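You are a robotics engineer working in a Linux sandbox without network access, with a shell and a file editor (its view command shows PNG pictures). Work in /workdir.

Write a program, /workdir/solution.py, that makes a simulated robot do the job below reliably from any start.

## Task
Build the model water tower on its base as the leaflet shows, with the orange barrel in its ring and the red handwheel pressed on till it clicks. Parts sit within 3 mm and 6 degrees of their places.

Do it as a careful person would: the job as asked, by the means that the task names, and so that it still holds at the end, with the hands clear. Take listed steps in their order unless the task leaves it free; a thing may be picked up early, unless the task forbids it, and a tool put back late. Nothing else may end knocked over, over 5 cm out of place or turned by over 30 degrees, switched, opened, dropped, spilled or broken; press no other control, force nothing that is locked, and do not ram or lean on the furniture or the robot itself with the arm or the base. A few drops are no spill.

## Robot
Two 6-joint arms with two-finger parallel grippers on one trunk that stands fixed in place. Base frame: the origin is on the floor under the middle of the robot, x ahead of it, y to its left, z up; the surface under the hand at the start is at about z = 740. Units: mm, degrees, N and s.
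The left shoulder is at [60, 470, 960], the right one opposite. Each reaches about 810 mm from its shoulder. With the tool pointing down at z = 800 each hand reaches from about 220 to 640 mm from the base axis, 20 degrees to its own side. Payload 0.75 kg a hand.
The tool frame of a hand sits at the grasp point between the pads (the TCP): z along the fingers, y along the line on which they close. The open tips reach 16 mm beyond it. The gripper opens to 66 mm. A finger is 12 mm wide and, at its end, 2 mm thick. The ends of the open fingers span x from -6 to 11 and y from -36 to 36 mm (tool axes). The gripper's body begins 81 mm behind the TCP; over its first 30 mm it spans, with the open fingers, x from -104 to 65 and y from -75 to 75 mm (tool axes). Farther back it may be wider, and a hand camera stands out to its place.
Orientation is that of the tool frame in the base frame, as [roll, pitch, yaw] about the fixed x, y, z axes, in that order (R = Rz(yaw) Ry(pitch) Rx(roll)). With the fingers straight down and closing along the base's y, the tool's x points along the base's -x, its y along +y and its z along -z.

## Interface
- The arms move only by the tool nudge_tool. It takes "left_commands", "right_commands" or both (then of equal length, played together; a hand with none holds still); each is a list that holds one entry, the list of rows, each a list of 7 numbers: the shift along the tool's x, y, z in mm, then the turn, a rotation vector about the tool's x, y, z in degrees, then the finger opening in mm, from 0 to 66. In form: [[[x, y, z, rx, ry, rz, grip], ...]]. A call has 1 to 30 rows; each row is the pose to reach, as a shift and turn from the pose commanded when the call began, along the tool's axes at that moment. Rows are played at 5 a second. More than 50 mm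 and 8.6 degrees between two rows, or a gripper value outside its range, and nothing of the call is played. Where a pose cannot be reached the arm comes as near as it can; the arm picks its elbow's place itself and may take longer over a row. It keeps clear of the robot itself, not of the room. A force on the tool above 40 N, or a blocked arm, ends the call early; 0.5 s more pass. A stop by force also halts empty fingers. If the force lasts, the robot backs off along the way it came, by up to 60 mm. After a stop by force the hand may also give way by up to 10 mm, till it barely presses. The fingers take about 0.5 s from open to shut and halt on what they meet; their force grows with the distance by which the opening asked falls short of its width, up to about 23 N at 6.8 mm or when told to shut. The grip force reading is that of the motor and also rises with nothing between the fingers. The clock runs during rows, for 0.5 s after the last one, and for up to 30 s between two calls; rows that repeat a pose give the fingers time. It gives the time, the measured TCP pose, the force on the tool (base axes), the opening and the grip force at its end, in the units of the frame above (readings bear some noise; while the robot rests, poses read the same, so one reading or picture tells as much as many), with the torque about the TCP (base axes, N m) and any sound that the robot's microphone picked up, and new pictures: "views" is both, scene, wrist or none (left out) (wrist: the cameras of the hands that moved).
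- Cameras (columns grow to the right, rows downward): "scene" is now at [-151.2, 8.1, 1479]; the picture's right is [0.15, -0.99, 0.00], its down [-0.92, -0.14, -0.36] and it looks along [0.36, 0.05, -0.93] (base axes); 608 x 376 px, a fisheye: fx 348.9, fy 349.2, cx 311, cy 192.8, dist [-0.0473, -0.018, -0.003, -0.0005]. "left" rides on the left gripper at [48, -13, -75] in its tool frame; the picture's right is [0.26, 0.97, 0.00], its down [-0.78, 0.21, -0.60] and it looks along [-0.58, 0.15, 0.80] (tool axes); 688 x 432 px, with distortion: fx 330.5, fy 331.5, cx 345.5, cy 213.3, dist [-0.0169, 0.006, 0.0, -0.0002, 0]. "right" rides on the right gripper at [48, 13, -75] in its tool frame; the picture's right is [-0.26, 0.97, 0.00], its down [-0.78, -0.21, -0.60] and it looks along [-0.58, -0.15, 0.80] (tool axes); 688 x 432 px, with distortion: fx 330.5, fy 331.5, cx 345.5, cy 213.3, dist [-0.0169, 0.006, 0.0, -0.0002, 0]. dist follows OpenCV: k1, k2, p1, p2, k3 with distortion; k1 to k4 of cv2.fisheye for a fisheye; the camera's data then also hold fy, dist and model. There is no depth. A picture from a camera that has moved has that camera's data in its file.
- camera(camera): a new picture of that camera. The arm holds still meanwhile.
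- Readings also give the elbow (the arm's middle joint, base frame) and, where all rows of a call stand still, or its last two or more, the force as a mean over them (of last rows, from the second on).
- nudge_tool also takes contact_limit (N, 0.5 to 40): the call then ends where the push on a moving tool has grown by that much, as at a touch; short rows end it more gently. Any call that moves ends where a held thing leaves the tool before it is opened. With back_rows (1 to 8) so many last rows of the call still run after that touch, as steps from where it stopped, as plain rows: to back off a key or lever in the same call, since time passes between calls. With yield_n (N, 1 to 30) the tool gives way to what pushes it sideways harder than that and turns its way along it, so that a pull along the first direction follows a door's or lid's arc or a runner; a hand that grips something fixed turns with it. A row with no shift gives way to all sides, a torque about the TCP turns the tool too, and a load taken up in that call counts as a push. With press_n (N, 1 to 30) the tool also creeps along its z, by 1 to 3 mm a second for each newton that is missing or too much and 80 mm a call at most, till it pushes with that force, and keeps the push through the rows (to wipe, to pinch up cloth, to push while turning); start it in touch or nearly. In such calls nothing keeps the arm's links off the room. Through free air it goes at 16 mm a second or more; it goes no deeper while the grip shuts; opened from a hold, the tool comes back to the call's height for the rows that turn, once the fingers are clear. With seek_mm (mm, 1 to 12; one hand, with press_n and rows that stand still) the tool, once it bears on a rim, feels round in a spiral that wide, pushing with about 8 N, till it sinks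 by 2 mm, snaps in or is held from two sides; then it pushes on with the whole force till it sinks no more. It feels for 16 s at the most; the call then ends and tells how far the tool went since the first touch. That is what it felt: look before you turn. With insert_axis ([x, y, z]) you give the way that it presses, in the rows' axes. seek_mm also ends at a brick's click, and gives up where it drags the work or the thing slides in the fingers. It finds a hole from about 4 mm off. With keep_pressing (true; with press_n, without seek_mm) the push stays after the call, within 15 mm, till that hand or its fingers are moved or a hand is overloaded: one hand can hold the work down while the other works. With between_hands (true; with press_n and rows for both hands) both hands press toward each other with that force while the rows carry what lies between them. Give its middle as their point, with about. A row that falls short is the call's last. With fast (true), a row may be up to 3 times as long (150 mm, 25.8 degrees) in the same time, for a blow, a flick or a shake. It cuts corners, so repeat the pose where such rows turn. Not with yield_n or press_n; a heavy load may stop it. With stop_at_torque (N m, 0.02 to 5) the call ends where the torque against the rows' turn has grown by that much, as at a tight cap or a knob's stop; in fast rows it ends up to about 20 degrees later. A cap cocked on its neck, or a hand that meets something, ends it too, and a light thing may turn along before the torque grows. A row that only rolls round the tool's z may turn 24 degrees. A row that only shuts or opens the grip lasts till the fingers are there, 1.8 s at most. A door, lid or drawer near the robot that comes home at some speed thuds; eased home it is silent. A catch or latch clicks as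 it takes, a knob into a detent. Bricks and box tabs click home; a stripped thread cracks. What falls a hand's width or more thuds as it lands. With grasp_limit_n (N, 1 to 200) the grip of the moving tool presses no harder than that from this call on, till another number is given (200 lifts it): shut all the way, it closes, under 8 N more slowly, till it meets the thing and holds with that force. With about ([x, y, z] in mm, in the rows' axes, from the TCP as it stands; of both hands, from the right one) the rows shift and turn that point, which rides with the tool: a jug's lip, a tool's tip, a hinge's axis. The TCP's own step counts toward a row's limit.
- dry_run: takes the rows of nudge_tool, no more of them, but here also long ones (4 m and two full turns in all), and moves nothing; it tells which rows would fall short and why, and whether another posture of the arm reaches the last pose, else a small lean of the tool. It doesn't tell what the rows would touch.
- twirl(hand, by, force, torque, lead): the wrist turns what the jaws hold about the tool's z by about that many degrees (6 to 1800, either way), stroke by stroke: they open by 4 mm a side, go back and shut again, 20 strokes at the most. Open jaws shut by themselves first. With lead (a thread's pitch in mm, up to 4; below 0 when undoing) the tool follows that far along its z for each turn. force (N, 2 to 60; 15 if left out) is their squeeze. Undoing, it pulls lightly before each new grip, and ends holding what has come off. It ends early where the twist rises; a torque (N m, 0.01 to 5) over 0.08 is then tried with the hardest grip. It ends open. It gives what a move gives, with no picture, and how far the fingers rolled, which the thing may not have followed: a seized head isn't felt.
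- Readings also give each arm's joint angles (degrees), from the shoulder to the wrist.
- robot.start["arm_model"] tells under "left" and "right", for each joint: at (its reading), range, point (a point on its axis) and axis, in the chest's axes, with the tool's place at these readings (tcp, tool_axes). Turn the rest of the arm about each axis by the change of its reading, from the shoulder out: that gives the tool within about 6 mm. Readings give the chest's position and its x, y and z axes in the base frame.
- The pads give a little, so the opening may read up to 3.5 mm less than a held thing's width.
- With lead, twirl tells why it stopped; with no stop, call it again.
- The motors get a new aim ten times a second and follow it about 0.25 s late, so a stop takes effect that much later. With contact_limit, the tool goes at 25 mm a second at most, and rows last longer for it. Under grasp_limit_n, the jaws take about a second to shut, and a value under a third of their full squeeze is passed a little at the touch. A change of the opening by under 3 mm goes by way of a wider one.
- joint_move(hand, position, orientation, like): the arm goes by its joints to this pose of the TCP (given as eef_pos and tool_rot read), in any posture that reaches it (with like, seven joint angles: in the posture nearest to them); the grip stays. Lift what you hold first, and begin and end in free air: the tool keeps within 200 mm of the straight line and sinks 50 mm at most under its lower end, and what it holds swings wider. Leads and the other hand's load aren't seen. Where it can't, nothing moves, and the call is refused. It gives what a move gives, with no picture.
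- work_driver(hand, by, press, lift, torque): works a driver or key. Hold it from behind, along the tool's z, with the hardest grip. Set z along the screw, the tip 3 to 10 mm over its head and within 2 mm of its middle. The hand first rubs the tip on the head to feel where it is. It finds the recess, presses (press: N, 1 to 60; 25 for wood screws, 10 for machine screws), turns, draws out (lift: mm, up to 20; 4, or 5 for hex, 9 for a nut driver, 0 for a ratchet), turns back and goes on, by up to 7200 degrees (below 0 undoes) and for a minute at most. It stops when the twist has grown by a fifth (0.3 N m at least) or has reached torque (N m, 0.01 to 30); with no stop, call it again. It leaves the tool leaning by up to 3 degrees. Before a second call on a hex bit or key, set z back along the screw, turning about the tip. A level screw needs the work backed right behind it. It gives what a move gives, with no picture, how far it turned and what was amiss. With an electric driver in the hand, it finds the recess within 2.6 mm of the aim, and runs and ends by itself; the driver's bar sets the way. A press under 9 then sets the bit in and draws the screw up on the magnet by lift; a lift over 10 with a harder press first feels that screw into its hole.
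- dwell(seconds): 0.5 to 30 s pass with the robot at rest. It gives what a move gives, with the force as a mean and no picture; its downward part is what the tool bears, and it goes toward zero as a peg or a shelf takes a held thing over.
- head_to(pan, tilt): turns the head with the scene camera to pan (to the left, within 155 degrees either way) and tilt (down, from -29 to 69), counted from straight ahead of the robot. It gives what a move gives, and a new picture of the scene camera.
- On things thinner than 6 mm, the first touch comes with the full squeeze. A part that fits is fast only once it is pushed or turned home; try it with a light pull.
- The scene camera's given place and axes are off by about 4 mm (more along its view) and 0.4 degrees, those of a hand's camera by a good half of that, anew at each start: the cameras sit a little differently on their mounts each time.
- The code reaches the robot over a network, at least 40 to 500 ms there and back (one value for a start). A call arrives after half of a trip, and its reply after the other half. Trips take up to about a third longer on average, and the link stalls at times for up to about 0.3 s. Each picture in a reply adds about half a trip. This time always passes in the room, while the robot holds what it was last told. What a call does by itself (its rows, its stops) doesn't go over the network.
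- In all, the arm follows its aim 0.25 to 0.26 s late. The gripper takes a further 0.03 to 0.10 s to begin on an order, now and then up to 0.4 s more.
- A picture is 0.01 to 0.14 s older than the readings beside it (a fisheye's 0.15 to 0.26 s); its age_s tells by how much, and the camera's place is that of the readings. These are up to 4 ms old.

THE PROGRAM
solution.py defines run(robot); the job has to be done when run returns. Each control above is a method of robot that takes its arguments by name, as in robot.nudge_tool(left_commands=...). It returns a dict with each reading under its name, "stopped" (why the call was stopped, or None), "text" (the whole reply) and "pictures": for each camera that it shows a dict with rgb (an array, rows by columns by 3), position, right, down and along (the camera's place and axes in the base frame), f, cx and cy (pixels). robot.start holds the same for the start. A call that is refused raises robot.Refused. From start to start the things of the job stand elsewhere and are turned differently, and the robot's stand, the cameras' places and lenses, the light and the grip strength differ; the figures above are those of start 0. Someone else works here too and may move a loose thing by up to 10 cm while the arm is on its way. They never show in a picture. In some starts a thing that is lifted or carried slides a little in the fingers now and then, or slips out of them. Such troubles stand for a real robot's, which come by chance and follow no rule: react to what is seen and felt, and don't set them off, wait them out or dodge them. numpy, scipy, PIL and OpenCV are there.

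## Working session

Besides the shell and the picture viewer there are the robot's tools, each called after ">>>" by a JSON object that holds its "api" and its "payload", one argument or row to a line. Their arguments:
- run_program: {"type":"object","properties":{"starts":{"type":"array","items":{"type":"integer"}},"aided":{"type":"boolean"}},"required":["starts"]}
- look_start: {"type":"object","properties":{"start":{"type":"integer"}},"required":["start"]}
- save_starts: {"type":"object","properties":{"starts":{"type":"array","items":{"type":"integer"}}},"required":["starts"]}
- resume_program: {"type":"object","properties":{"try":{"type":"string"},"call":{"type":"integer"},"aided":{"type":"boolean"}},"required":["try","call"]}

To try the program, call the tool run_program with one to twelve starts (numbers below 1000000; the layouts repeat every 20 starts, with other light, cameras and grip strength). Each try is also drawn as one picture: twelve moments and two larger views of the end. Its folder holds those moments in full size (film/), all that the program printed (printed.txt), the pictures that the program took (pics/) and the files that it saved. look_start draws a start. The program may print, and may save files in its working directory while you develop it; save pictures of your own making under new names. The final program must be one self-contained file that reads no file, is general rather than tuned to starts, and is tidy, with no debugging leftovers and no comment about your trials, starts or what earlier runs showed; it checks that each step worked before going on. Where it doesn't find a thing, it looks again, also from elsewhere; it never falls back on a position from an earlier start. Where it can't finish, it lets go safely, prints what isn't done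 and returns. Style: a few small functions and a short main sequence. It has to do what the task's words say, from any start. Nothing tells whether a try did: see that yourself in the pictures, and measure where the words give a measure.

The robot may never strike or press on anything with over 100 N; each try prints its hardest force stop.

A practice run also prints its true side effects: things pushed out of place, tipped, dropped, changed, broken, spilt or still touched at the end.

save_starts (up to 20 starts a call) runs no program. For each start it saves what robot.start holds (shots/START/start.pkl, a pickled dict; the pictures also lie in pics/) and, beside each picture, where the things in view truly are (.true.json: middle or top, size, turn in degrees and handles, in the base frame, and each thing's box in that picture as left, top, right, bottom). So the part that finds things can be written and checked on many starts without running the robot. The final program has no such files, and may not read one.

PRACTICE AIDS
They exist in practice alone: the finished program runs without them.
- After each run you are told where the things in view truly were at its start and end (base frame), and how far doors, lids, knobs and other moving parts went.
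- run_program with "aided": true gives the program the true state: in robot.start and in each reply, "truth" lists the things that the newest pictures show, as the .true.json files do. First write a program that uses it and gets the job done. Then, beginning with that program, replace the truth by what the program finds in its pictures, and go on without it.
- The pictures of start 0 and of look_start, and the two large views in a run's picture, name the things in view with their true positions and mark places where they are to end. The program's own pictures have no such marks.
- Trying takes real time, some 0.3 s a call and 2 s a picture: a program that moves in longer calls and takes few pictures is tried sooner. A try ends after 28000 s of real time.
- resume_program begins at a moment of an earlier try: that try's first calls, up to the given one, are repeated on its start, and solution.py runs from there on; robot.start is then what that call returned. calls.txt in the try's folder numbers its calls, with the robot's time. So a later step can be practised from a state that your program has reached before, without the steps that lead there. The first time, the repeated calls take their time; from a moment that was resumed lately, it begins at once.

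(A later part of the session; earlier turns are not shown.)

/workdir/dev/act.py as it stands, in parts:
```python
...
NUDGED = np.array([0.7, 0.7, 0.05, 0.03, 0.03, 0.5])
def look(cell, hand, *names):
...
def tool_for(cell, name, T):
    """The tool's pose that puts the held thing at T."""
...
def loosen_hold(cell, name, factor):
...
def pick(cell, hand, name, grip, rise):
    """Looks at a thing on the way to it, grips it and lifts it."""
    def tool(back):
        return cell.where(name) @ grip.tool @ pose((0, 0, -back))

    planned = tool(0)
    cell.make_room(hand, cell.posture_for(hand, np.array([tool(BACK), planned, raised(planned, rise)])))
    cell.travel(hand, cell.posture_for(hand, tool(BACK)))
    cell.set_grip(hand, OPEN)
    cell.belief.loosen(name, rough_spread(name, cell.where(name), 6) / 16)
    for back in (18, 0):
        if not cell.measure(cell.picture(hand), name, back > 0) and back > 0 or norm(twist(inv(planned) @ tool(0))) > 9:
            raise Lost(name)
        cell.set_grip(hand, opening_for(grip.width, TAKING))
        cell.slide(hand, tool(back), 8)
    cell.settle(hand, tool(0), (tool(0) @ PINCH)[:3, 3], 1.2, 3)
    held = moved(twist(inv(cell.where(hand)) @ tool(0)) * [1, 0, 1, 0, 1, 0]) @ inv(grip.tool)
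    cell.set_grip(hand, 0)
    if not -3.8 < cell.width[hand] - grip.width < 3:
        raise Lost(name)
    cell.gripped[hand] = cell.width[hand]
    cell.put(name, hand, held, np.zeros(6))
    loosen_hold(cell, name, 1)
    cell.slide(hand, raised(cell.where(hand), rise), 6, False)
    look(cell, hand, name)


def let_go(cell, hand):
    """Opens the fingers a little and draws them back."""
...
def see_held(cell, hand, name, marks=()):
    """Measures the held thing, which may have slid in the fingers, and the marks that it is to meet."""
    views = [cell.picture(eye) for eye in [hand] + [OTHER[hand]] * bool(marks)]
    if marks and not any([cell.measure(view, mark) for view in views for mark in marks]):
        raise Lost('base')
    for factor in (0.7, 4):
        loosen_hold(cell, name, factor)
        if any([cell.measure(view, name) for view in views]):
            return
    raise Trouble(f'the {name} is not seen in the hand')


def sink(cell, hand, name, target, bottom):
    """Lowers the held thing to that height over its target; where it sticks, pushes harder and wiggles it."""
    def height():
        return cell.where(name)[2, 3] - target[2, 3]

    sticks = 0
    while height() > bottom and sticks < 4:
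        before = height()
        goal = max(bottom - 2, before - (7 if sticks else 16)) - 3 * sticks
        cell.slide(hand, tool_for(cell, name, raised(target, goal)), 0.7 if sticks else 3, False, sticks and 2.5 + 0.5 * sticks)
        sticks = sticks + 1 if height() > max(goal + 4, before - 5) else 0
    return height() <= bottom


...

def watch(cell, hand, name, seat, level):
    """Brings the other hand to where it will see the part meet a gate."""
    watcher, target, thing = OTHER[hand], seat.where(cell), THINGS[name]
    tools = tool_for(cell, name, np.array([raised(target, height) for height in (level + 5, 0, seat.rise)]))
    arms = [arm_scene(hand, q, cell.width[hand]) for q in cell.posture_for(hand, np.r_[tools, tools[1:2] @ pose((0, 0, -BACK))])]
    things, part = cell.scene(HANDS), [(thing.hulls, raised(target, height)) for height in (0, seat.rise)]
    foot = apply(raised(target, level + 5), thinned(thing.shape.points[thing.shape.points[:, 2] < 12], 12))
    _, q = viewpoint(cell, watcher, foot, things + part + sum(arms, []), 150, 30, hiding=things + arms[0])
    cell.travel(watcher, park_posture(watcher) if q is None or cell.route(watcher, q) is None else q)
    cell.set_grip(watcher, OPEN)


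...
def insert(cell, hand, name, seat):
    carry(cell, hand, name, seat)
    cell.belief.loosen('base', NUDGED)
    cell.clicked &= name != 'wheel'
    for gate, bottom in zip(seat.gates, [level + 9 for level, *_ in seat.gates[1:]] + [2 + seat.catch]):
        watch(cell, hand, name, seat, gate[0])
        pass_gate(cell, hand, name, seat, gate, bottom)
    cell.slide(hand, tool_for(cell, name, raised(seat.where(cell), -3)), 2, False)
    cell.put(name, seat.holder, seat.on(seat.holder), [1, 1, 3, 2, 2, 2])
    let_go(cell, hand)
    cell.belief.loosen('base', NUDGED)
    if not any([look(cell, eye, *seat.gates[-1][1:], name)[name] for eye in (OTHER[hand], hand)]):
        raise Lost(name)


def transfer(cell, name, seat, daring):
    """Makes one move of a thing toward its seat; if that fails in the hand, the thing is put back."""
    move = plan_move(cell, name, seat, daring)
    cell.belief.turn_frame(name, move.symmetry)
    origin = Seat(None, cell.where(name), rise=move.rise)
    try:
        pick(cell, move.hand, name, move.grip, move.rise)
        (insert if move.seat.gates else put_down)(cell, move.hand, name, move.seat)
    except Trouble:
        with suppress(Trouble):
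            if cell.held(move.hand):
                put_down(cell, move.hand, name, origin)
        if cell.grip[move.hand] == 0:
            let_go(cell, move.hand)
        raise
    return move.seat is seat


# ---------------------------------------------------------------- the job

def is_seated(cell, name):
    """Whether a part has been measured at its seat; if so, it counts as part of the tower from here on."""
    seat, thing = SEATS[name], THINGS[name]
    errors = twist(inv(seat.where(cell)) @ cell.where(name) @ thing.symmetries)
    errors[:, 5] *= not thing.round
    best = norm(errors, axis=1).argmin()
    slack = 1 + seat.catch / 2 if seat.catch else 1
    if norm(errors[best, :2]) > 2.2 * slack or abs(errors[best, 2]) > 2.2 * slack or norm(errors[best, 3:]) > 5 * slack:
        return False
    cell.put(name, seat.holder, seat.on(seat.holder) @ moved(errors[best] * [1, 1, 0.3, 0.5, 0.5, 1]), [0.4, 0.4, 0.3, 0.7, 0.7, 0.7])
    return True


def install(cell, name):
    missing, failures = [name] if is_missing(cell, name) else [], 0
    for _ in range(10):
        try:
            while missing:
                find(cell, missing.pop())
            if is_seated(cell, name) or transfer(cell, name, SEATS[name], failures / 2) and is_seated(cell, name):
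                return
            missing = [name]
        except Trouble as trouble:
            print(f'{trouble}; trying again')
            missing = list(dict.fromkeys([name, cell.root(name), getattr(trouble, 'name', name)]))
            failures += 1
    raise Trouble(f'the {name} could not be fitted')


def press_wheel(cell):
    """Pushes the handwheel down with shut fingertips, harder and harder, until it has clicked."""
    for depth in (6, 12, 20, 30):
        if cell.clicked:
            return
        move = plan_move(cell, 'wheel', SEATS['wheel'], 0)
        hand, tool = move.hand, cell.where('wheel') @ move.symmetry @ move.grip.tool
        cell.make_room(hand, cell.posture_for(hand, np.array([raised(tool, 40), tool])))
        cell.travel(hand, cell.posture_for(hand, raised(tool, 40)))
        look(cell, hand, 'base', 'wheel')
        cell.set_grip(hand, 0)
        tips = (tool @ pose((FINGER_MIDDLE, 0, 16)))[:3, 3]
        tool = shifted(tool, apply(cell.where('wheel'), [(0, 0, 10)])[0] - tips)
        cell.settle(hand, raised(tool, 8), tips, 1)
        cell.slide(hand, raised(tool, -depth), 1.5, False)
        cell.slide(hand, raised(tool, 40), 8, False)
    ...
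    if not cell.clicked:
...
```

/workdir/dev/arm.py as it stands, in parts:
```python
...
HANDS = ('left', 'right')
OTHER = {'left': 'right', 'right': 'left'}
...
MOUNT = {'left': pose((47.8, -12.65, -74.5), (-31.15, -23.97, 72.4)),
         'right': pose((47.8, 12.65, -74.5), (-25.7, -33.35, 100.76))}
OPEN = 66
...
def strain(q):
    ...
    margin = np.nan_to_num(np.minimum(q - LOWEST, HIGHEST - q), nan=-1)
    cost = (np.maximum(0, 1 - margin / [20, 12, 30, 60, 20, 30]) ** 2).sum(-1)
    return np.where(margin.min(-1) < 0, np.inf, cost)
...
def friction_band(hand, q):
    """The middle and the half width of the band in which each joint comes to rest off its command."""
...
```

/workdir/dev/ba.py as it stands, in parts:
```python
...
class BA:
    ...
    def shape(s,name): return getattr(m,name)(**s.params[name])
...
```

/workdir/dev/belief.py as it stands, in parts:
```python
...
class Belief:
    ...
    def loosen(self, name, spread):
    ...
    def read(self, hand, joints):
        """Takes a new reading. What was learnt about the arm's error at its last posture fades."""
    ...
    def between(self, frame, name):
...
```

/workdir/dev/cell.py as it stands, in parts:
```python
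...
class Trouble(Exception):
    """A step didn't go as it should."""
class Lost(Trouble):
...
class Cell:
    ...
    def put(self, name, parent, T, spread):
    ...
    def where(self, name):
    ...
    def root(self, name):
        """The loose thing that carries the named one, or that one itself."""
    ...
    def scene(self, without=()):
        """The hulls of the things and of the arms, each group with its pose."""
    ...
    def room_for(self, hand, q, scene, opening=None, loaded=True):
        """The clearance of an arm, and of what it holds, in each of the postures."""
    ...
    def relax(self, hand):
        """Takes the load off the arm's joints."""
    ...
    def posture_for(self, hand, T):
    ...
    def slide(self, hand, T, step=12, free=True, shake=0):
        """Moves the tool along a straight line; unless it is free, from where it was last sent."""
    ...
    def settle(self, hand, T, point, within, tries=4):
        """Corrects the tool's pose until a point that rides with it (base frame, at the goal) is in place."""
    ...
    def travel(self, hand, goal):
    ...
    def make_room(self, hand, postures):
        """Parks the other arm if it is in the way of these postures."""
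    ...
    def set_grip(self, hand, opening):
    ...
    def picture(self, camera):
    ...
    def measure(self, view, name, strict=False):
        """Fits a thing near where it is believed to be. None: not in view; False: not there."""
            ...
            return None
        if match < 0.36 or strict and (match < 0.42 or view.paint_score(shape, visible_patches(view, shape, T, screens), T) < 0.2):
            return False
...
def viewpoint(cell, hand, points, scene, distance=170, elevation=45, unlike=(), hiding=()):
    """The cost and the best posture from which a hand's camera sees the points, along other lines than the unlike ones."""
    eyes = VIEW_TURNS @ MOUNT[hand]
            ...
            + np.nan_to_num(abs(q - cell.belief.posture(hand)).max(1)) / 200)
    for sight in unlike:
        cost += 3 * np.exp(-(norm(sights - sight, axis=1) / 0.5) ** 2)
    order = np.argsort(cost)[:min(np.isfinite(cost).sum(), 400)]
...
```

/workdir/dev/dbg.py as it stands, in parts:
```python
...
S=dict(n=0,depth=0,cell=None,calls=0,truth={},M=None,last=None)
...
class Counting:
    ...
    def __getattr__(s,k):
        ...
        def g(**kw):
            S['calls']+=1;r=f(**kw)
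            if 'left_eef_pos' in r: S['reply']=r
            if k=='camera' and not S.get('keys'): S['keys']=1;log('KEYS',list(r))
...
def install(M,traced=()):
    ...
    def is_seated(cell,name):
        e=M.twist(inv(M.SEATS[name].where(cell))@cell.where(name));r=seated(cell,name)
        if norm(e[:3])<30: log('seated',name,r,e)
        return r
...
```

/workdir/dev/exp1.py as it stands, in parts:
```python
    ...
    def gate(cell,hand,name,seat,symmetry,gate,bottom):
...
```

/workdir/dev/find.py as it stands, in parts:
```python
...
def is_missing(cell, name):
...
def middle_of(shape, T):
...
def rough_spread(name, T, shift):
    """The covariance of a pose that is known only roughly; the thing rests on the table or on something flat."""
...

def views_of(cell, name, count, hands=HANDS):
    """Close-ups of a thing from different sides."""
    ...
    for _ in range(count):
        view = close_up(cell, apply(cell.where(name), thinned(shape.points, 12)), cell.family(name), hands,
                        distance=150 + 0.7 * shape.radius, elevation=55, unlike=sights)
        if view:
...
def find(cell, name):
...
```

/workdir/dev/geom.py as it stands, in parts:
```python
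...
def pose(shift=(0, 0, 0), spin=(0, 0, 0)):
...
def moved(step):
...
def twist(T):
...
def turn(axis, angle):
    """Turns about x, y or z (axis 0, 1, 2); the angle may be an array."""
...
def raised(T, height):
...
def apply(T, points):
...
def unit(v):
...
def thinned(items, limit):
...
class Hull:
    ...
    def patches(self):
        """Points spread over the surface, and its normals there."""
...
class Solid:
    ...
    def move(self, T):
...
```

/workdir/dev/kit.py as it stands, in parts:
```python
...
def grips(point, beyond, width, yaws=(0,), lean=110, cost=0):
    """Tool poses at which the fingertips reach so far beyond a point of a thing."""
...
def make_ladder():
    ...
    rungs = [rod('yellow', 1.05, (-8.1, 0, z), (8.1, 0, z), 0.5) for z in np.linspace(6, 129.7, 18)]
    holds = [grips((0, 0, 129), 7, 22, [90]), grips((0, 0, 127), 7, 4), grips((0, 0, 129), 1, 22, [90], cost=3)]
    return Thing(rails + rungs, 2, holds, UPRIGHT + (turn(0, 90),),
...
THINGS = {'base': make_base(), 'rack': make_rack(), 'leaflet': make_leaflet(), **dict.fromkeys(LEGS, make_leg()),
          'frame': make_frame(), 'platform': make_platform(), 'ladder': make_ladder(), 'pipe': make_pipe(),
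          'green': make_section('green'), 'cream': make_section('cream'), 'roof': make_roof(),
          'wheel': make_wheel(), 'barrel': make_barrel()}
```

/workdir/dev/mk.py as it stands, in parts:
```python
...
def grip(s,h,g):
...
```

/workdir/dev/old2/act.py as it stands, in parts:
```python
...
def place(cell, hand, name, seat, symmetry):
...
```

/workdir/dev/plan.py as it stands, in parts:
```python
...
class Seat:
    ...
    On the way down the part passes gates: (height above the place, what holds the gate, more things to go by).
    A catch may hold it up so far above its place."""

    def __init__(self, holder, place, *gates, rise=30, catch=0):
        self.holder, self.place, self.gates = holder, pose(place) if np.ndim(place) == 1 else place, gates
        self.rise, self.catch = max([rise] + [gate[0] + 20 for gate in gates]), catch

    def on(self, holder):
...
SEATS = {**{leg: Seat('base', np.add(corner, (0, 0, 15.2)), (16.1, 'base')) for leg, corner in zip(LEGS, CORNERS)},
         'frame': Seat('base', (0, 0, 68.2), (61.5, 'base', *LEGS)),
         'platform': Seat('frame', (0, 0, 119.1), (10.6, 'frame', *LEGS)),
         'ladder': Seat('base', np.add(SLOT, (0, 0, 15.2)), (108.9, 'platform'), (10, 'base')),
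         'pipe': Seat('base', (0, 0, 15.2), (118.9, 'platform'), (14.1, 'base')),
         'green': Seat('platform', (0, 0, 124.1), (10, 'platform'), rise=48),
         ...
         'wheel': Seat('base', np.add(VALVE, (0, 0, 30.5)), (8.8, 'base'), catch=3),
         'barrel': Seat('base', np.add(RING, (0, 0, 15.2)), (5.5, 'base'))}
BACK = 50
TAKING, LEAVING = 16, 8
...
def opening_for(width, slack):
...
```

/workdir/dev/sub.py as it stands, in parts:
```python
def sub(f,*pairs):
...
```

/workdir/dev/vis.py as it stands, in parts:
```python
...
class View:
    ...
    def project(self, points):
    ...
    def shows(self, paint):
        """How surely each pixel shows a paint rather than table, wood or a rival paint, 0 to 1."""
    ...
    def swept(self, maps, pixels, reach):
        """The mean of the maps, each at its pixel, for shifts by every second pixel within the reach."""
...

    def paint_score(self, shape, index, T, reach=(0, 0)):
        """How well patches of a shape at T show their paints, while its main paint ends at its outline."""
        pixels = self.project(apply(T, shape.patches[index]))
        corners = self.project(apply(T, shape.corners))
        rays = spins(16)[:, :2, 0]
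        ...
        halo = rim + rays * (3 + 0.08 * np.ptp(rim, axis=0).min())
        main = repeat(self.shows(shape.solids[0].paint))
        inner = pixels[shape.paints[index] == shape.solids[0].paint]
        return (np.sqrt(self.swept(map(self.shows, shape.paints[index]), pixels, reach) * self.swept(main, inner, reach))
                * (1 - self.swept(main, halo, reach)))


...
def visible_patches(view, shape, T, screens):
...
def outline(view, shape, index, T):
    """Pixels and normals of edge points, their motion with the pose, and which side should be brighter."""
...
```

```bash
cd /workdir/dev; cat > ja4.py <<'E'
import pickle,glob,sys
from cell import *
np.set_printoptions(precision=2,suppress=True,linewidth=220)
def load(d):
    R=[];f=open(d+'/joints.pkl','rb')
    while len(R)<700:
        try: R.append(pickle.load(f))
        except EOFError: break
    return R
if __name__=='__main__':
  for d in sorted(glob.glob('/workdir/runs/019_*')):
    R=load(d)
    for h in HANDS:
        X=[r for r in R if r['hand']==h and ('settle' in r['stack'] or 'travel' in r['stack'])]
        out=[]
        for j in (0,1,2,4):
            dev=np.array([r['q'][j]-r['cs'][-1][j]-friction_band(h,r['q'])[0][j] for r in X]);side=np.array([r['side'][j] for r in X]);half=np.array([friction_band(h,r['q'])[1][j] for r in X])
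            mv=np.array([abs(r['q'][j]-r['q0'][j])>.15 and np.sign(r['q'][j]-r['q0'][j])==r['side'][j] for r in X])
            A=np.c_[np.ones(len(X)),-side*half][mv];k=np.linalg.lstsq(A,dev[mv],rcond=None)[0];out.append(f"J{j+1} off {k[0]:+.2f} half x{k[1]:.2f} sd {np.std(dev[mv]-A@k):.2f}")
        print(d[-8:],h,len(X),' | '.join(out))
  R=load('/workdir/runs/019_start1')
  for r in R:
    if 367<r['n']<377 or 415<r['n']<424: m,w=friction_band(r['hand'],r['q']);print(r['n'],len(r['cs']),'q',r['q'][:3],'dc',(r['cs'][-1]-r['c0'])[:5],'dq',(r['q']-r['q0'])[:5],'q-c-mid',(r['q']-r['cs'][-1]-m)[1:3],'half',w[1:3],'trim',r['trim'][1:3])
E
python3 ja4.py
```

```text
9_start1 left 109 J1 off +0.03 half x1.58 sd 0.11 | J2 off +0.15 half x1.20 sd 0.38 | J3 off -0.07 half x1.12 sd 0.49 | J5 off +0.05 half x1.45 sd 0.25
9_start1 right 66 J1 off -0.02 half x1.42 sd 0.14 | J2 off +0.03 half x1.24 sd 0.17 | J3 off +0.09 half x1.37 sd 0.25 | J5 off -0.03 half x1.34 sd 0.20
_start13 left 113 J1 off +0.01 half x1.37 sd 0.15 | J2 off -0.07 half x1.17 sd 0.25 | J3 off +0.17 half x1.74 sd 0.41 | J5 off -0.04 half x1.21 sd 0.27
_start13 right 89 J1 off +0.04 half x1.68 sd 0.16 | J2 off -0.01 half x1.12 sd 0.28 | J3 off +0.04 half x1.85 sd 0.42 | J5 off +0.00 half x1.90 sd 0.31
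9_start3 left 124 J1 off +0.04 half x1.19 sd 0.10 | J2 off -0.09 half x1.13 sd 0.16 | J3 off +0.08 half x1.61 sd 0.28 | J5 off -0.01 half x1.23 sd 0.19
9_start3 right 99 J1 off -0.00 half x1.39 sd 0.11 | J2 off -0.06 half x1.16 sd 0.17 | J3 off +0.07 half x1.69 sd 0.23 | J5 off +0.04 half x1.74 sd 0.18
9_start6 left 127 J1 off +0.03 half x1.15 sd 0.11 | J2 off +0.00 half x1.13 sd 0.20 | J3 off -0.02 half x1.38 sd 0.28 | J5 off -0.01 half x1.41 sd 0.25
9_start6 right 81 J1 off -0.03 half x1.31 sd 0.12 | J2 off +0.05 half x1.25 sd 0.19 | J3 off +0.04 half x1.60 sd 0.22 | J5 off +0.00 half x1.72 sd 0.21
368 3 q [-54.22  50.12  24.32] dc [ 0.44  3.11 -3.81 -1.03  3.39] dq [ 0.11  2.78 -3.18 -0.76  2.65] q-c-mid [-1.39  0.44] half [1.14 0.28] trim [ 0.14 -0.05]
369 1 q [-54.19  50.03  24.56] dc [ 0.1   0.04 -0.09 -0.1   0.19] dq [ 0.03 -0.09  0.24  0.03 -0.14] q-c-mid [-1.52  0.77] half [1.14 0.28] trim [ 0.15 -0.1 ]
372 1 q [-54.07  50.03  26.35] dc [-0.03  0.05  1.04 -0.03 -0.09] dq [ 0.12 -0.01  1.78 -0.26 -0.51] q-c-mid [-1.57  1.52] half [1.14 0.28] trim [ 0.22 -0.3 ]
373 2 q [-54.05  50.68  23.61] dc [-0.33  0.01 -0.92  0.29  0.23] dq [ 0.03  0.65 -2.74  0.01  1.47] q-c-mid [-0.93 -0.3 ] half [1.14 0.28] trim [ 0.26 -0.7 ]
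374 1 q [-54.13  50.19  25.66] dc [-0.07 -2.66  1.56  0.08 -0.97] dq [-0.09 -0.49  2.05  0.21 -1.18] q-c-mid [1.24 0.19] half [1.14 0.28] trim [-0.13  0.35]
375 1 q [-54.1   49.68  26.9 ] dc [ 0.01  2.36 -1.19 -0.21  0.58] dq [ 0.03 -0.51  1.24 -0.18 -0.83] q-c-mid [-1.63  2.62] half [1.14 0.28] trim [-0.06 -0.28]
376 2 q [-54.16  48.53  29.77] dc [-0.01 -3.69  5.67  0.31 -3.39] dq [-0.06 -1.15  2.87  0.18 -1.84] q-c-mid [ 0.92 -0.19] half [1.14 0.28] trim [ 0.29 -0.7 ]
416 1 q [-54.07  52.16  20.31] dc [ 0.04 -0.02  0.9  -0.33 -0.44] dq [ 0.07  0.82 -1.02 -0.44  0.64] q-c-mid [-0.77 -0.97] half [1.15 0.28] trim [ 0.29 -0.7 ]
417 1 q [-54.04  51.97  21.12] dc [-0.24 -2.81  1.1   0.15 -0.9 ] dq [ 0.03 -0.19  0.81 -0.03 -0.65] q-c-mid [ 1.85 -1.26] half [1.15 0.28] trim [-0.23  0.42]
420 1 q [-54.06  53.14  18.01] dc [ 0.05  4.11 -3.89 -0.65  2.59] dq [-0.02  1.16 -3.11 -0.44  1.88] q-c-mid [-1.11 -0.48] half [1.15 0.28] trim [-0.42  0.59]
421 1 q [-54.07  53.47  18.74] dc [ 0.04  0.42  0.38 -0.02  0.29] dq [-0.02  0.34  0.74 -0.12  0.16] q-c-mid [-1.19 -0.12] half [1.15 0.28] trim [-0.02  0.46]
422 1 q [-54.06  54.54  16.69] dc [ 0.03  0.06 -1.13  0.21  0.09] dq [ 0.01  1.07 -2.05  0.29  0.56] q-c-mid [-0.19 -1.04] half [1.15 0.28] trim [ 0.03 -0.09]
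423 1 q [-54.09  53.27  18.87] dc [ 0.01 -2.9   1.33 -0.26 -0.55] dq [-0.03 -1.27  2.18 -0.16 -0.87] q-c-mid [ 1.45 -0.2 ] half [1.15 0.28] trim [-0.58  0.7 ]
```

```bash
cd /workdir/dev; grep -c "def inspect\|def painted" act.py vis.py; cat > e2.py <<'E'
from sub import sub
sub('arm.py',("cost = (np.maximum(0, 1 - margin / [20, 12, 30, 60, 20, 30]) ** 2).sum(-1)","cost = np.maximum(0, 1 - margin / [20, 12, 30, 60, 20, 30]) ** 2 @ [1, 1, 2.5, 1, 1, 1]"))
sub('kit.py',("grips((0, 0, 127), 7, 4), grips((0, 0, 129), 1, 22, [90], cost=3)]","grips((0, 0, 129), 2, 22, [90], cost=3), grips((0, 0, 127), 7, 4, cost=8)]"))
sub('vis.py',
('''    def paint_score(self, shape, index, T, reach=(0, 0)):
        """How well patches of a shape at T show their paints, while its main paint ends at its outline."""
        pixels = self.project(apply(T, shape.patches[index]))
        corners''','''    def painted(self, shape, index, T, reach=(0, 0)):
        """How well patches of a shape at T show their paints."""
        return self.swept(map(self.shows, shape.paints[index]), self.project(apply(T, shape.patches[index])), reach)

    def paint_score(self, shape, index, T, reach=(0, 0)):
        """The same, where the shape's main paint must show and must end at its outline."""
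        corners'''),
('''        main = repeat(self.shows(shape.solids[0].paint))
        inner = pixels[shape.paints[index] == shape.solids[0].paint]
        return (np.sqrt(self.swept(map(self.shows, shape.paints[index]), pixels, reach) * self.swept(main, inner, reach))
                * (1 - self.swept(main, halo, reach)))
''','''        main = shape.solids[0].paint
        return (np.sqrt(self.painted(shape, index, T, reach) * self.painted(shape, index[shape.paints[index] == main], T, reach))
                * (1 - self.swept(repeat(self.shows(main)), halo, reach)))
'''))
sub('cell.py',("view.paint_score(shape, visible_patches(view, shape, T, screens), T) < 0.2):","view.painted(shape, visible_patches(view, shape, T, screens), T) < 0.2):"),
('''    for sight in unlike:
''','''    thin = inv(np.cov(points.T) + 4 * np.eye(3))
    cost += 2 * (1 - np.sqrt(np.einsum('ni,ij,nj->n', sights, thin, sights) / np.linalg.eigvalsh(thin)[-1]))
    for sight in unlike:
'''),
("sees the points, along other lines than the unlike ones.","sees the points broadside, along none of the unlike lines."))
sub('find.py',("def views_of(cell, name, count, hands=HANDS):","def views_of(cell, name, count, hands=HANDS, elevation=55):"),
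("distance=150 + 0.7 * shape.radius, elevation=55,","distance=150 + 0.7 * shape.radius, elevation=elevation,"),
("apply(cell.where(name), thinned(shape.points, 12))","apply(cell.where(name), thinned(shape.points, 16))"))
sub('plan.py',("rise=30, catch=0):","rise=30, catch=0, tipped=False):"),
("        self.rise, self.catch = max([rise] + [gate[0] + 20 for gate in gates]), catch\n","        self.rise, self.catch, self.tipped = max([rise] + [gate[0] + 20 for gate in gates]), catch, tipped\n"),
("A catch may hold it up so far above its place.","A catch may hold it up so far above its place. Where nothing leads it in, it enters tipped."),
("(0, 0, 15.2)), (5.5, 'base'))}","(0, 0, 15.2)), (5.5, 'base'), tipped=True)}"))
s=open('act.py').read()
def cut(a,b): i=s.index(a);return s[i:s.index(b,i)]
sub('act.py',
(cut("    planned = tool(0)\n","    cell.settle(hand, tool(0)"),'''    opening = opening_for(grip.width, TAKING)
    cell.make_room(hand, cell.posture_for(hand, np.array([tool(BACK), tool(0), raised(tool(0), rise)])))
    cell.travel(hand, cell.posture_for(hand, tool(BACK)))
    cell.set_grip(hand, OPEN)
    cell.belief.loosen(name, rough_spread(name, cell.where(name), 6) / 16)
    for back, strict in ((32, True), (15, False), (0, False)):
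        if not cell.measure(cell.picture(hand), name, strict) and strict:
            raise Lost(name)
        if cell.room_for(hand, cell.posture_for(hand, tool(0)), cell.scene([name, *HANDS]), opening) < -2:
            raise Lost(name)
        cell.set_grip(hand, opening)
        cell.slide(hand, tool(back), 8)
'''),
(cut("    views = [cell.picture(eye)","def sink"),'''    views = [cell.picture(eye) for eye in [OTHER[hand]] * bool(marks) + [hand]]
    if marks and not any([cell.measure(view, mark) for view in views for mark in marks]):
        raise Lost('base')
    for factor in (0.7, 3):
        loosen_hold(cell, name, factor)
        seen = [cell.measure(view, name) for view in views]
        if True in seen and (False not in seen or factor > 1):
            return
    raise Trouble(f'the {name} is not seen in the hand')


'''),
(cut("    sticks = 0\n","def watch"),'''    sticks, lowest = 0, height()
    while height() > bottom and sticks < 4:
        goal = max(bottom - 2, lowest - (7 if sticks else 16)) - 3 * sticks
        cell.slide(hand, tool_for(cell, name, raised(target, goal)), 0.7 if sticks else 3, False, sticks and 2.5 + 0.5 * sticks)
        sticks = sticks + 1 if height() > lowest - 4 or height() > goal + 4 + 3 * sticks else 0
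        lowest = min(lowest, height())
    return height() <= bottom


def tipped(seat, target, outward):
    """A pose near the target that leans away from the tower, shifted so far outward."""
    away = turn(2, np.degrees(np.arctan2(seat.place[1, 3], seat.place[0, 3])))
    return target @ away @ pose((outward, 0, 0), (0, 9, 0)) @ inv(away)


def pass_gate(cell, hand, name, seat, gate, bottom):
    """Lines the part up over one gate, watched by both hands, and lowers it through."""
    level, *marks = gate
    for _ in range(4):
        for height, within in ((level + 6, 1.2), (level + 3.5, 0.7)):
            see_held(cell, hand, name, marks)
            target = seat.where(cell, marks[0])
            entry = tipped(seat, target, -2) if seat.tipped else target
            cell.settle(hand, tool_for(cell, name, raised(entry, height)), raised(target, level)[:3, 3], within)
        for outward in (-2, 2.5) if seat.tipped else ():
            cell.slide(hand, tool_for(cell, name, raised(tipped(seat, target, outward), level - 3)), 1, False)
        if sink(cell, hand, name, target, max(bottom, level - 6)) and sink(cell, hand, name, target, bottom):
            return
        cell.relax(hand)
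        cell.slide(hand, tool_for(cell, name, raised(target, level + 8)), 4, False)
        cell.belief.loosen('base', NUDGED)
    raise Trouble(f'the {name} does not go in')


'''),
('''    _, q = viewpoint(cell, watcher, foot, things + part + sum(arms, []), 150, 30, hiding=things + arms[0])
''','''    ahead = unit((foot.mean(0) - (tools[0] @ MOUNT[hand])[:3, 3]) * [1, 1, 0])
    unlike = [side * 0.87 * ahead - (0, 0, 0.5) for side in (1, -1)]
    _, q = viewpoint(cell, watcher, foot, things + part + sum(arms, []), 150, 30, unlike, things + arms[0])
'''),
(cut("    cell.put(name, seat.holder, seat.on(seat.holder), [1, 1, 3","def transfer"),'''    cell.put(name, seat.holder, seat.on(seat.holder), np.ones(6))
    let_go(cell, hand)
    cell.belief.loosen('base', 2 * NUDGED)
    look(cell, OTHER[hand], 'base')


'''),
("        raise\n    return move.seat is seat\n","        raise\n"),
(cut("def is_seated","def press_wheel"),'''def is_seated(cell, name):
    """Whether a part is seen at its seat from two sides; if so, it counts as part of the tower from here on."""
    seat, thing, seen = SEATS[name], THINGS[name], []
    if norm(middle_of(thing.shape, seat.where(cell)) - middle_of(thing.shape, cell.where(name))) > 8:
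        return False
    cell.put(name, seat.holder, cell.belief.between(seat.holder, name), [2, 2, 3, 1.5, 1.5, 0.1 if thing.round else 2.5])
    for view in views_of(cell, name, 2, elevation=40):
        cell.belief.loosen('base', NUDGED)
        seen += [cell.measure(view, other) for other in dict.fromkeys(['base', seat.holder, name])][-1:]
    if not any(seen):
        raise Lost(name)
    errors = twist(inv(seat.where(cell)) @ cell.where(name) @ thing.symmetries)
    errors[:, 5] *= not thing.round
    error = errors[norm(errors, axis=1).argmin()]
    if max(norm(error[:2]), abs(error[2]), norm(error[3:]) / 2) > 2.6 + seat.catch:
        return False
    cell.put(name, seat.holder, seat.on(seat.holder) @ moved(error * [0.7, 0.7, 0.3, 0.5, 0.5, 0.7]), [0.4, 0.4, 0.3, 0.7, 0.7, 0.7])
    return True


def install(cell, name):
    missing, failures = [name] if is_missing(cell, name) else [], 0
    for _ in range(12):
        try:
            while missing:
                find(cell, missing.pop())
            if is_seated(cell, name):
                return
            transfer(cell, name, SEATS[name], failures / 2)
        except Trouble as trouble:
            print(f'{trouble}; trying again')
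            missing = list(dict.fromkeys([name, cell.root(name), getattr(trouble, 'name', name)]))
            failures += 1
    raise Trouble(f'the {name} could not be fitted')


'''))
sub('dbg.py',("            S['calls']+=1;r=f(**kw)\n","            if S['calls']>1400: raise SystemError('call cap')\n            S['calls']+=1;r=f(**kw)\n"),
("        e=M.twist(inv(M.SEATS[name].where(cell))@cell.where(name));r=seated(cell,name)\n","        put,E=cell.put,[]\n        def spy(*a): E.append(M.twist(inv(M.SEATS[name].where(cell))@cell.where(name)));put(*a)\n        cell.put=spy\n        try: r=seated(cell,name)\n        finally: del cell.put\n        e=E[-1] if r else M.twist(inv(M.SEATS[name].where(cell))@cell.where(name))\n"))
E
python3 e2.py; (timeout 280 python3 mk.py 1 & timeout 280 python3 mk.py 6; wait) 2>&1 | tail
```

```text
act.py:0
vis.py:0
done 14 cpu 76
6 sim 848 calls 378 pics 189 leg:l10 leg:l20 leg:l20 leg:l40 fra:r10 pla:r20 lad:l30 pip:l30 gre:r20 cre:r20 roo:r30 whe~:l0 whe:r30 bar:l50
done 14 cpu 137
1 sim 815 calls 380 pics 191 bas:l30 leg:l20 leg:l10 leg:l10 leg:l0 fra:r0 pla:r10 lad:l30 pip:l20 gre:r10 cre:r10 roo:r20 whe:l30 bar:l30
```

```bash
grep -h "plan ladder" /tmp/mk1/log.txt /tmp/mk6/log.txt | cut -c1-150
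```

```text
 453.1 #303    plan ladder left lean 30 w22 from [504.8 199.5 747.9] -90 tilt 0 to seat [398.4 -36.1 755. ] 29 0.1s
 431.7 #278    plan ladder left lean 30 w22 from [404.7 199.4 748.1] -90 tilt 0 to seat [387.5 -15.3 754.8] -92 0.2s
```

>>> {"api": "run_program", "payload": {
  "starts": [1,5,11,9]
}}

```text
start 1: the program ran to its end; ended at 1160 s after 637 calls; force stops 0; side effects: none; picture: runs/020_start1/film.png
truly, at the start (base frame, mm): tower base middle [531.0, 25.0, 759.0], turned 3.0 degrees; tower leg middle [580.0, 320.0, 805.0], turned -90.0 degrees; tower leg middle [580.0, 267.0, 805.0], turned -90.0 degrees; tower leg middle [580.0, 214.0, 805.0], turned -90.0 degrees; tower leg middle [580.0, 161.0, 805.0], turned -90.0 degrees; grey brace frame middle [582.0, -218.0, 762.0], turned -56.0 degrees; tower platform middle [605.0, -383.0, 767.0], turned 104.0 degrees; blue standpipe middle [505.0, 300.0, 816.0], turned -90.0 degrees; yellow model ladder middle [509.0, 200.0, 815.0], turned -90.0 degrees; green tank section middle [359.0, -245.0, 766.0], turned -102.0 degrees; cream tank section middle [476.0, -506.0, 761.0], turned 106.0 degrees; red tank roof middle [364.0, -386.0, 766.0], turned 63.0 degrees; orange model barrel middle [413.0, 421.0, 756.0], turned 65.0 degrees; red handwheel middle [497.0, 398.0, 746.0], turned 176.0 degrees; tank board middle [505.0, -310.0, 748.0], turned -90.0 degrees
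truly, at the end (base frame, mm): tower base middle [412.0, 25.0, 759.0], turned 29.0 degrees; tower leg middle [421.0, 80.0, 811.0], turned -61.0 degrees; tower leg middle [456.0, 18.0, 811.0], turned -61.0 degrees; tower leg middle [358.0, 45.0, 811.0], turned -151.0 degrees; tower leg middle [393.0, -18.0, 811.0], turned -61.0 degrees; grey brace frame middle [407.0, 32.0, 816.0], turned 29.0 degrees; tower platform middle [410.0, 26.0, 869.0], turned 29.0 degrees; blue standpipe middle [407.0, 31.0, 822.0], turned -6.0 degrees; yellow model ladder middle [435.0, -20.0, 821.0], turned -151.0 degrees; green tank section middle [408.0, 32.0, 884.0], turned 166.0 degrees; cream tank section middle [408.0, 33.0, 920.0], turned 60.0 degrees; red tank roof middle [407.0, 33.0, 955.0], turned -27.0 degrees; orange model barrel middle [360.0, -35.0, 770.0], turned 168.0 degrees; red handwheel middle [486.0, 41.0, 776.0], turned -170.0 degrees; tank board middle [505.0, -310.0, 748.0], turned -90.0 degrees; girder board middle [500.0, 244.0, 753.0], turned -90.0 degrees
done 14 cpu 151

start 5: the program ran to its end; ended at 1096 s after 502 calls; force stops 0; side effects: none; picture: runs/020_start5/film.png
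truly, at the start (base frame, mm): tower base middle [549.0, -39.0, 759.0], turned 170.0 degrees; tower leg middle [617.0, 296.0, 805.0], turned -96.0 degrees; tower leg middle [611.0, 244.0, 805.0], turned -96.0 degrees; tower leg middle [605.0, 191.0, 805.0], turned -96.0 degrees; tower leg middle [599.0, 138.0, 805.0], turned -96.0 degrees; grey brace frame middle [489.0, -431.0, 759.0], turned -176.0 degrees; tower platform middle [617.0, -363.0, 767.0], turned -67.0 degrees; blue standpipe middle [540.0, 285.0, 816.0], turned -96.0 degrees; yellow model ladder middle [533.0, 185.0, 815.0], turned -96.0 degrees; green tank section middle [373.0, -27.0, 761.0], turned 139.0 degrees; cream tank section middle [392.0, -240.0, 769.0], turned 145.0 degrees; red tank roof middle [370.0, -510.0, 760.0], turned 65.0 degrees; orange model barrel middle [361.0, 215.0, 756.0], turned -166.0 degrees; red handwheel middle [507.0, 398.0, 746.0], turned 167.0 degrees; girder board middle [534.0, 225.0, 753.0], turned -96.0 degrees; tank board middle [514.0, -298.0, 748.0], turned -87.0 degrees
truly, at the end (base frame, mm): tower base middle [519.0, -14.0, 759.0], turned 112.0 degrees; tower leg middle [465.0, 2.0, 811.0], turned -68.0 degrees; tower leg middle [532.0, 29.0, 811.0], turned -158.0 degrees; tower leg middle [492.0, -65.0, 811.0], turned -68.0 degrees; tower leg middle [559.0, -38.0, 811.0], turned -68.0 degrees; grey brace frame middle [513.0, -18.0, 816.0], turned -68.0 degrees; tower platform middle [518.0, -15.0, 869.0], turned 112.0 degrees; blue standpipe middle [536.0, 284.0, 816.0], turned -97.0 degrees; yellow model ladder middle [530.0, 184.0, 815.0], turned -96.0 degrees; green tank section middle [369.0, -28.0, 761.0], turned 139.0 degrees; cream tank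 section middle [392.0, -240.0, 769.0], turned 145.0 degrees; red tank roof middle [370.0, -510.0, 760.0], turned 65.0 degrees; orange model barrel middle [381.0, 313.0, 756.0], turned -166.0 degrees; red handwheel middle [507.0, 398.0, 746.0], turned 167.0 degrees; girder board middle [530.0, 224.0, 753.0], turned -96.0 degrees; tank board middle [514.0, -298.0, 748.0], turned -87.0 degrees
the platform slipped out; trying again
there is no way to grip the ladder; trying again
there is no way to grip the ladder; trying again
there is no way to grip the ladder; trying again
there is no way to grip the ladder; trying again
there is no way to grip the ladder; trying again
there is no way to grip the ladder; trying again
there is no way to grip the ladder; trying again
there is no way to grip the ladder; trying again
there is no way to grip the ladder; trying again
there is no way to grip the ladder; trying again
there is no way to grip the ladder; trying again
there is no way to grip the ladder; trying again
GAVE UP: the ladder could not be fitted
done 7 cpu 213

start 11: the program ran to its end; ended at 2465 s after 870 calls; force stops 1, the hardest at 40 N; side effects: none; picture: runs/020_start11/film.png
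truly, at the start (base frame, mm): tower base middle [546.0, -43.0, 759.0], turned -175.0 degrees; tower leg middle [577.0, 298.0, 805.0], turned -92.0 degrees; tower leg middle [575.0, 245.0, 805.0], turned -92.0 degrees; tower leg middle [573.0, 192.0, 805.0], turned -92.0 degrees; tower leg middle [572.0, 140.0, 805.0], turned -92.0 degrees; grey brace frame middle [540.0, -202.0, 763.0], turned 110.0 degrees; tower platform middle [646.0, -397.0, 761.0], turned -19.0 degrees; blue standpipe middle [502.0, 281.0, 816.0], turned -92.0 degrees; yellow model ladder middle [502.0, 181.0, 815.0], turned -92.0 degrees; green tank section middle [378.0, -212.0, 769.0], turned -54.0 degrees; cream tank section middle [481.0, -488.0, 761.0], turned 123.0 degrees; red tank roof middle [436.0, -336.0, 768.0], turned 59.0 degrees; orange model barrel middle [643.0, 312.0, 751.0], turned 90.0 degrees; red handwheel middle [360.0, 1.0, 746.0], turned 177.0 degrees; girder board middle [499.0, 221.0, 753.0], turned -92.0 degrees; tank board middle [498.0, -308.0, 748.0], turned -89.0 degrees
truly, at the end (base frame, mm): tower base middle [547.0, -43.0, 759.0], turned -174.0 degrees; tower leg middle [516.0, -90.0, 811.0], turned -85.0 degrees; tower leg middle [509.0, -19.0, 811.0], turned -85.0 degrees; tower leg middle [588.0, -83.0, 811.0], turned 5.0 degrees; grey brace frame middle [549.0, -51.0, 816.0], turned 95.0 degrees; tower platform middle [646.0, -397.0, 761.0], turned -19.0 degrees; blue standpipe middle [499.0, 282.0, 816.0], turned -93.0 degrees; yellow model ladder middle [500.0, 182.0, 815.0], turned -92.0 degrees; green tank section middle [378.0, -212.0, 769.0], turned -54.0 degrees; cream tank section middle [481.0, -488.0, 761.0], turned 123.0 degrees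; red tank roof middle [436.0, -336.0, 768.0], turned 59.0 degrees; orange model barrel middle [643.0, 312.0, 751.0], turned 90.0 degrees; red handwheel middle [360.0, 1.0, 746.0], turned 177.0 degrees; green rag middle [677.0, 526.0, 761.0], its own corners [[682.0, 586.0, 742.0], [595.0, 551.0, 742.0], [752.0, 547.0, 764.0], [779.0, 538.0, 741.0]], 24% lying open; girder board middle [496.0, 222.0, 753.0], turned -92.0 degrees; tank board middle [498.0, -308.0, 748.0], turned -89.0 degrees
the right arm was stopped: stopped in row 6 (right hand): the force on the tool passed its limit at 40 N (the readings are from after the stop); the commanded pose is now the measured one; trying again
the right arm was stopped: stopped in row 19 (right hand): the arm was blocked (hand on something outside); the commanded pose is now the measured one; trying again
the platform is nowhere to be seen; trying again
the platform is nowhere to be seen; trying again
the platform is nowhere to be seen; trying again
the platform is nowhere to be seen; trying again
the platform is nowhere to be seen; trying again
the platform is nowhere to be seen; trying again
the platform is nowhere to be seen; trying again
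the platform is nowhere to be seen; trying again
the platform is nowhere to be seen; trying again
the platform is nowhere to be seen; trying again
GAVE UP: the platform could not be fitted
done 6 cpu 967

start 9: the program ran to its end; ended at 2139 s after 898 calls; force stops 2, the hardest at 40 N; side effects: none; picture: runs/020_start9/film.png
truly, at the start (base frame, mm): tower base middle [493.0, -30.0, 759.0], turned -72.0 degrees; tower leg middle [557.0, 323.0, 805.0], turned -99.0 degrees; tower leg middle [549.0, 270.0, 805.0], turned -99.0 degrees; tower leg middle [541.0, 218.0, 805.0], turned -99.0 degrees; tower leg middle [532.0, 165.0, 805.0], turned -99.0 degrees; grey brace frame middle [483.0, -227.0, 764.0], turned 10.0 degrees; tower platform middle [562.0, -378.0, 767.0], turned 24.0 degrees; blue standpipe middle [480.0, 314.0, 816.0], turned -99.0 degrees; yellow model ladder middle [468.0, 215.0, 815.0], turned -99.0 degrees; green tank section middle [371.0, -304.0, 769.0], turned -71.0 degrees; cream tank section middle [331.0, -497.0, 761.0], turned 6.0 degrees; red tank roof middle [433.0, -489.0, 760.0], turned -76.0 degrees; orange model barrel middle [506.0, 244.0, 764.0], turned 153.0 degrees; red handwheel middle [310.0, 6.0, 746.0], turned 147.0 degrees; tank board middle [455.0, -310.0, 748.0], turned -90.0 degrees; water tower leaflet middle [721.0, -52.0, 873.0], turned -89.0 degrees
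truly, at the end (base frame, mm): tower base middle [470.0, 5.0, 759.0], turned -78.0 degrees; grey brace frame middle [477.0, 7.0, 816.0], turned -78.0 degrees; tower platform middle [471.0, 6.0, 869.0], turned -78.0 degrees; blue standpipe middle [423.0, 232.0, 757.0], turned -2.0 degrees; yellow model ladder middle [420.0, -5.0, 821.0], turned -78.0 degrees; green tank section middle [371.0, -304.0, 769.0], turned -71.0 degrees; cream tank section middle [331.0, -497.0, 761.0], turned 6.0 degrees; red tank roof middle [382.0, -565.0, 760.0], turned -74.0 degrees; orange model barrel middle [489.0, 219.0, 767.0], turned -164.0 degrees; red handwheel middle [310.0, 6.0, 746.0], turned 147.0 degrees; green rag middle [627.0, 526.0, 761.0], its own corners [[632.0, 586.0, 742.0], [545.0, 551.0, 742.0], [702.0, 547.0, 764.0], [729.0, 538.0, 741.0]], 24% lying open; orange t-shirt middle [872.0, 478.0, 784.0], its own corners (two of the hem, then the upper outer ends) [[778.0, 469.0, 743.0], [882.0, 497.0, 742.0], [791.0, 349.0, 752.0], [803.0, 537.0, 741.0]], the middle of its top edge [982.0, 445.0, 745.0], 12% lying open; tank board middle [455.0, -310.0, 748.0], turned -90.0 degrees; rusty roadside barrier middle [605.0, 813.0, 752.0], turned -86.0 degrees; orange pigment tin middle [725.0, 842.0, 749.0], turned -100.0 degrees; girder board middle [463.0, 159.0, 768.0], turned -79.0 degrees
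the pipe is not where it should be; trying again
the rack is nowhere to be seen; trying again
the right arm was stopped: stopped in row 11 (right hand): the force on the tool passed its limit at 40 N (the readings are from after the stop); the commanded pose is now the measured one; trying again
the right arm was stopped: stopped in row 15 (right hand): the arm was blocked (hand on something outside); the commanded pose is now the measured one; trying again
the right arm was stopped: stopped in row 4 (right hand): the force on the tool passed its limit at 40 N (the readings are from after the stop); the commanded pose is now the measured one; trying again
the rack is nowhere to be seen; trying again
the rack is nowhere to be seen; trying again
the rack is nowhere to be seen; trying again
the rack is nowhere to be seen; trying again
the rack is nowhere to be seen; trying again
the rack is nowhere to be seen; trying again
the rack is nowhere to be seen; trying again
GAVE UP: the pipe could not be fitted
done 8 cpu 599
```

```bash
cd /workdir/dev; python3 st.py 020
```

```text
020_start1 leg1:54s st2 | leg2:56s | leg3:52s st2 F15 | leg4:67s st2 | fram:76s | plat:56s | ladd:80s st3 | pipe:86s st2 | gree:59s | crea:47s | roof:54s | whee:53s st1 | barr:84s st4 F13
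020_start11 leg1:125s mv2 F16 | leg2:117s mv2 st4 | leg3:68s st2 | leg4:76s st6 | fram:65s st2 | plat:1675s mv0 !13
020_start5 leg1:68s | leg2:93s st7 | leg3:78s | leg4:62s st2 | fram:80s st2 | plat:92s mv2 !1 | ladd:167s mv0 !13
020_start9 leg1:66s st3 F14 | leg2:59s st3 | leg3:66s st2 | leg4:65s st1 | fram:69s | plat:52s | ladd:96s | pipe:1252s !13
```

```bash
cd /workdir/runs; grep "plan \|!!\|CHECK" 020_start9/log.txt | head -32 | cut -c1-150; awk '/install ladder/{f=1} /install pipe/{f=0} f' 020_start9/log.txt | grep -v "see.*\(base\|platform\)" | head -24 | cut -c1-160
```

```text
 291.2 #111  CHECKPOINT survey 111
 291.2 #111    plan base right lean 30 w21 from [503.6 -22.4 740. ] -71 tilt 0 to seat [481.6  13.6 740. ] -84 0.1s
 322.5 #125     !! Trouble the base is not seen in the hand
 324.9 #127     !! Trouble the base is not seen in the hand
 330.2 #130    !! Trouble the base is not seen in the hand
 343.2 #136    plan base right lean 30 w21 from [502.1 -23.2 739.7] -78 tilt 0 to seat [480.1  12.8 739.7] -78 0.1s
 412.9 #166  CHECKPOINT base 166
 412.9 #166    plan leg 1 left lean 10 w10 from [533.9 169.  748.7] -8 tilt 0 to seat [437.   38.8 755.2] -78 0.1s
 478.9 #203  CHECKPOINT leg 1 203
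 478.9 #203    plan leg 2 left lean 20 w10 from [541.9 221.6 748.8] -9 tilt 0 to seat [508.   54.2 755.5] -77 0.1s
 537.7 #239  CHECKPOINT leg 2 239
 537.7 #239    plan leg 3 left lean 20 w10 from [549.7 274.4 749.1] -8 tilt 0 to seat [453.4 -31.9 755.4] -77 0.1s
 604.1 #279  CHECKPOINT leg 3 279
 604.1 #279    plan leg 4 left lean 40 w10 from [557.5 326.9 749.1] -9 tilt 0 to seat [523.5 -16.5 756. ] -78 0.1s
 669.2 #318  CHECKPOINT leg 4 318
 669.2 #318    plan frame right lean 20 w4 from [ 489.  -224.2  758. ] 10 tilt 7 to seat [480.4  11.2 809.1] -78 0.1s
 738.5 #357  CHECKPOINT frame 357
 738.5 #357    plan platform right lean 30 w49.5 from [ 565.1 -367.2  759.5] 24 tilt 1 to seat [480.6  10.6 860. ] -78 0.1s
 790.5 #388  CHECKPOINT platform 388
 790.5 #388    plan ladder left lean 40 w22 from [465.4 219.2 749.2] -98 tilt 0 to seat [423.4  -1.6 755.8] -77 0.1s
 887.0 #447  CHECKPOINT ladder 447
 887.0 #447    plan pipe left lean 30 w10 from [480.  318.3 749.3] -8 tilt 0 to seat [480.9  10.1 756.1] -78 0.3s
 891.0 #449     !! Lost the pipe is not where it should be
1022.9 #494    !! Trouble the rack is nowhere to be seen
1132.9 #534     !! Trouble the right arm was stopped: stopped in row 11 (right hand): the force on the tool passed its limit at 40 N (the readings are
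1236.4 #573     !! Trouble the right arm was stopped: stopped in row 15 (right hand): the arm was blocked (hand on something outside); the commanded p
1318.1 #607     !! Trouble the right arm was stopped: stopped in row 4 (right hand): the force on the tool passed its limit at 40 N (the readings are 
1426.5 #650    !! Trouble the rack is nowhere to be seen
1552.5 #697    !! Trouble the rack is nowhere to be seen
1678.8 #738    !! Trouble the rack is nowhere to be seen
1794.6 #779    !! Trouble the rack is nowhere to be seen
1900.9 #818    !! Trouble the rack is nowhere to be seen
 790.5 #388  install ladder
 790.5 #388   transfer ladder 0.0
 790.5 #388    plan ladder left lean 40 w22 from [465.4 219.2 749.2] -98 tilt 0 to seat [423.4  -1.6 755.8] -77 0.1s
 790.5 #388    pick left ladder [ 22 0] 30
 790.5 #388     travel left
 794.0 #390     see 390_left ladder True m0.56 n450 d[ 0.3 -2.5  0.9 -3.7 -0.2  0.1] sd[2.8 2.8 2.1 2.7 2.7 2.7] 
 796.2 #391     grip left 38 -> 38.0
 797.8 #392     slide left by [ 18.4  -2.2 -10.5] miss [-1.8  0.9  0.2] [-0.1 -0.1 -0.1] F[-4.1  3.4 -0.8] w38.0
 797.8 #393     see 393_left ladder True m0.56 n450 d[-0.2 -0.4  0.1 -0.3  0.  -0.3] sd[0.5 0.5 0.8 0.2 0.1 0.7] 
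 799.7 #394     slide left by [ 12.1  -2.2 -13.8] miss [-1.2  1.3  0.5] [ 0.3  0.2 -0.2] F[-3.4  2.7  1. ] w38.0
 799.7 #395     see 395_left ladder True m0.56 n450 d[-0.3 -0.3  0.  -0.2  0.  -0.2] sd[0.3 0.4 0.6 0.2 0.1 0.5] 
 801.5 #396     slide left by [ 10.   -2.4 -12.6] miss [-1.1 -0.4 -0.2] [ 0.1 -0.1  0. ] F[-4.1  2.3  1.6] w38.0
 803.0 #397     grip left 0 -> 20.8
 804.8 #398     slide left by [ 0.  0. 30.] miss [-1.7  1.  -7.9] [ 0.4  0.8 -0.2] F[ 0.3 -0.5 -5.7] w20.8
 804.8 #399     see 399_left ladder True m0.46 n450 d[-0.4 -2.5 -0.3 -1.   0.2  0.7] sd[2.7 5.7 1.  2.5 1.2 1.2] 
 804.8 #399    insert left ladder
 804.8 #399     carry left ladder
 804.8 #399      travel right
 808.8 #400      travel left
 813.5 #401       SOUND None ['heard: thud']
 813.5 #401     watch left ladder 108.9
 813.5 #401      travel right
 817.4 #402     pass_gate left ladder [108.9 platform] 19
 817.4 #404      see 403_right ladder True m0.64 n269 d[-2.2  0.  -0.8  0.1  0.9 -1.4] sd[1.9 4.  1.  1.8 0.9 1. ] 
```

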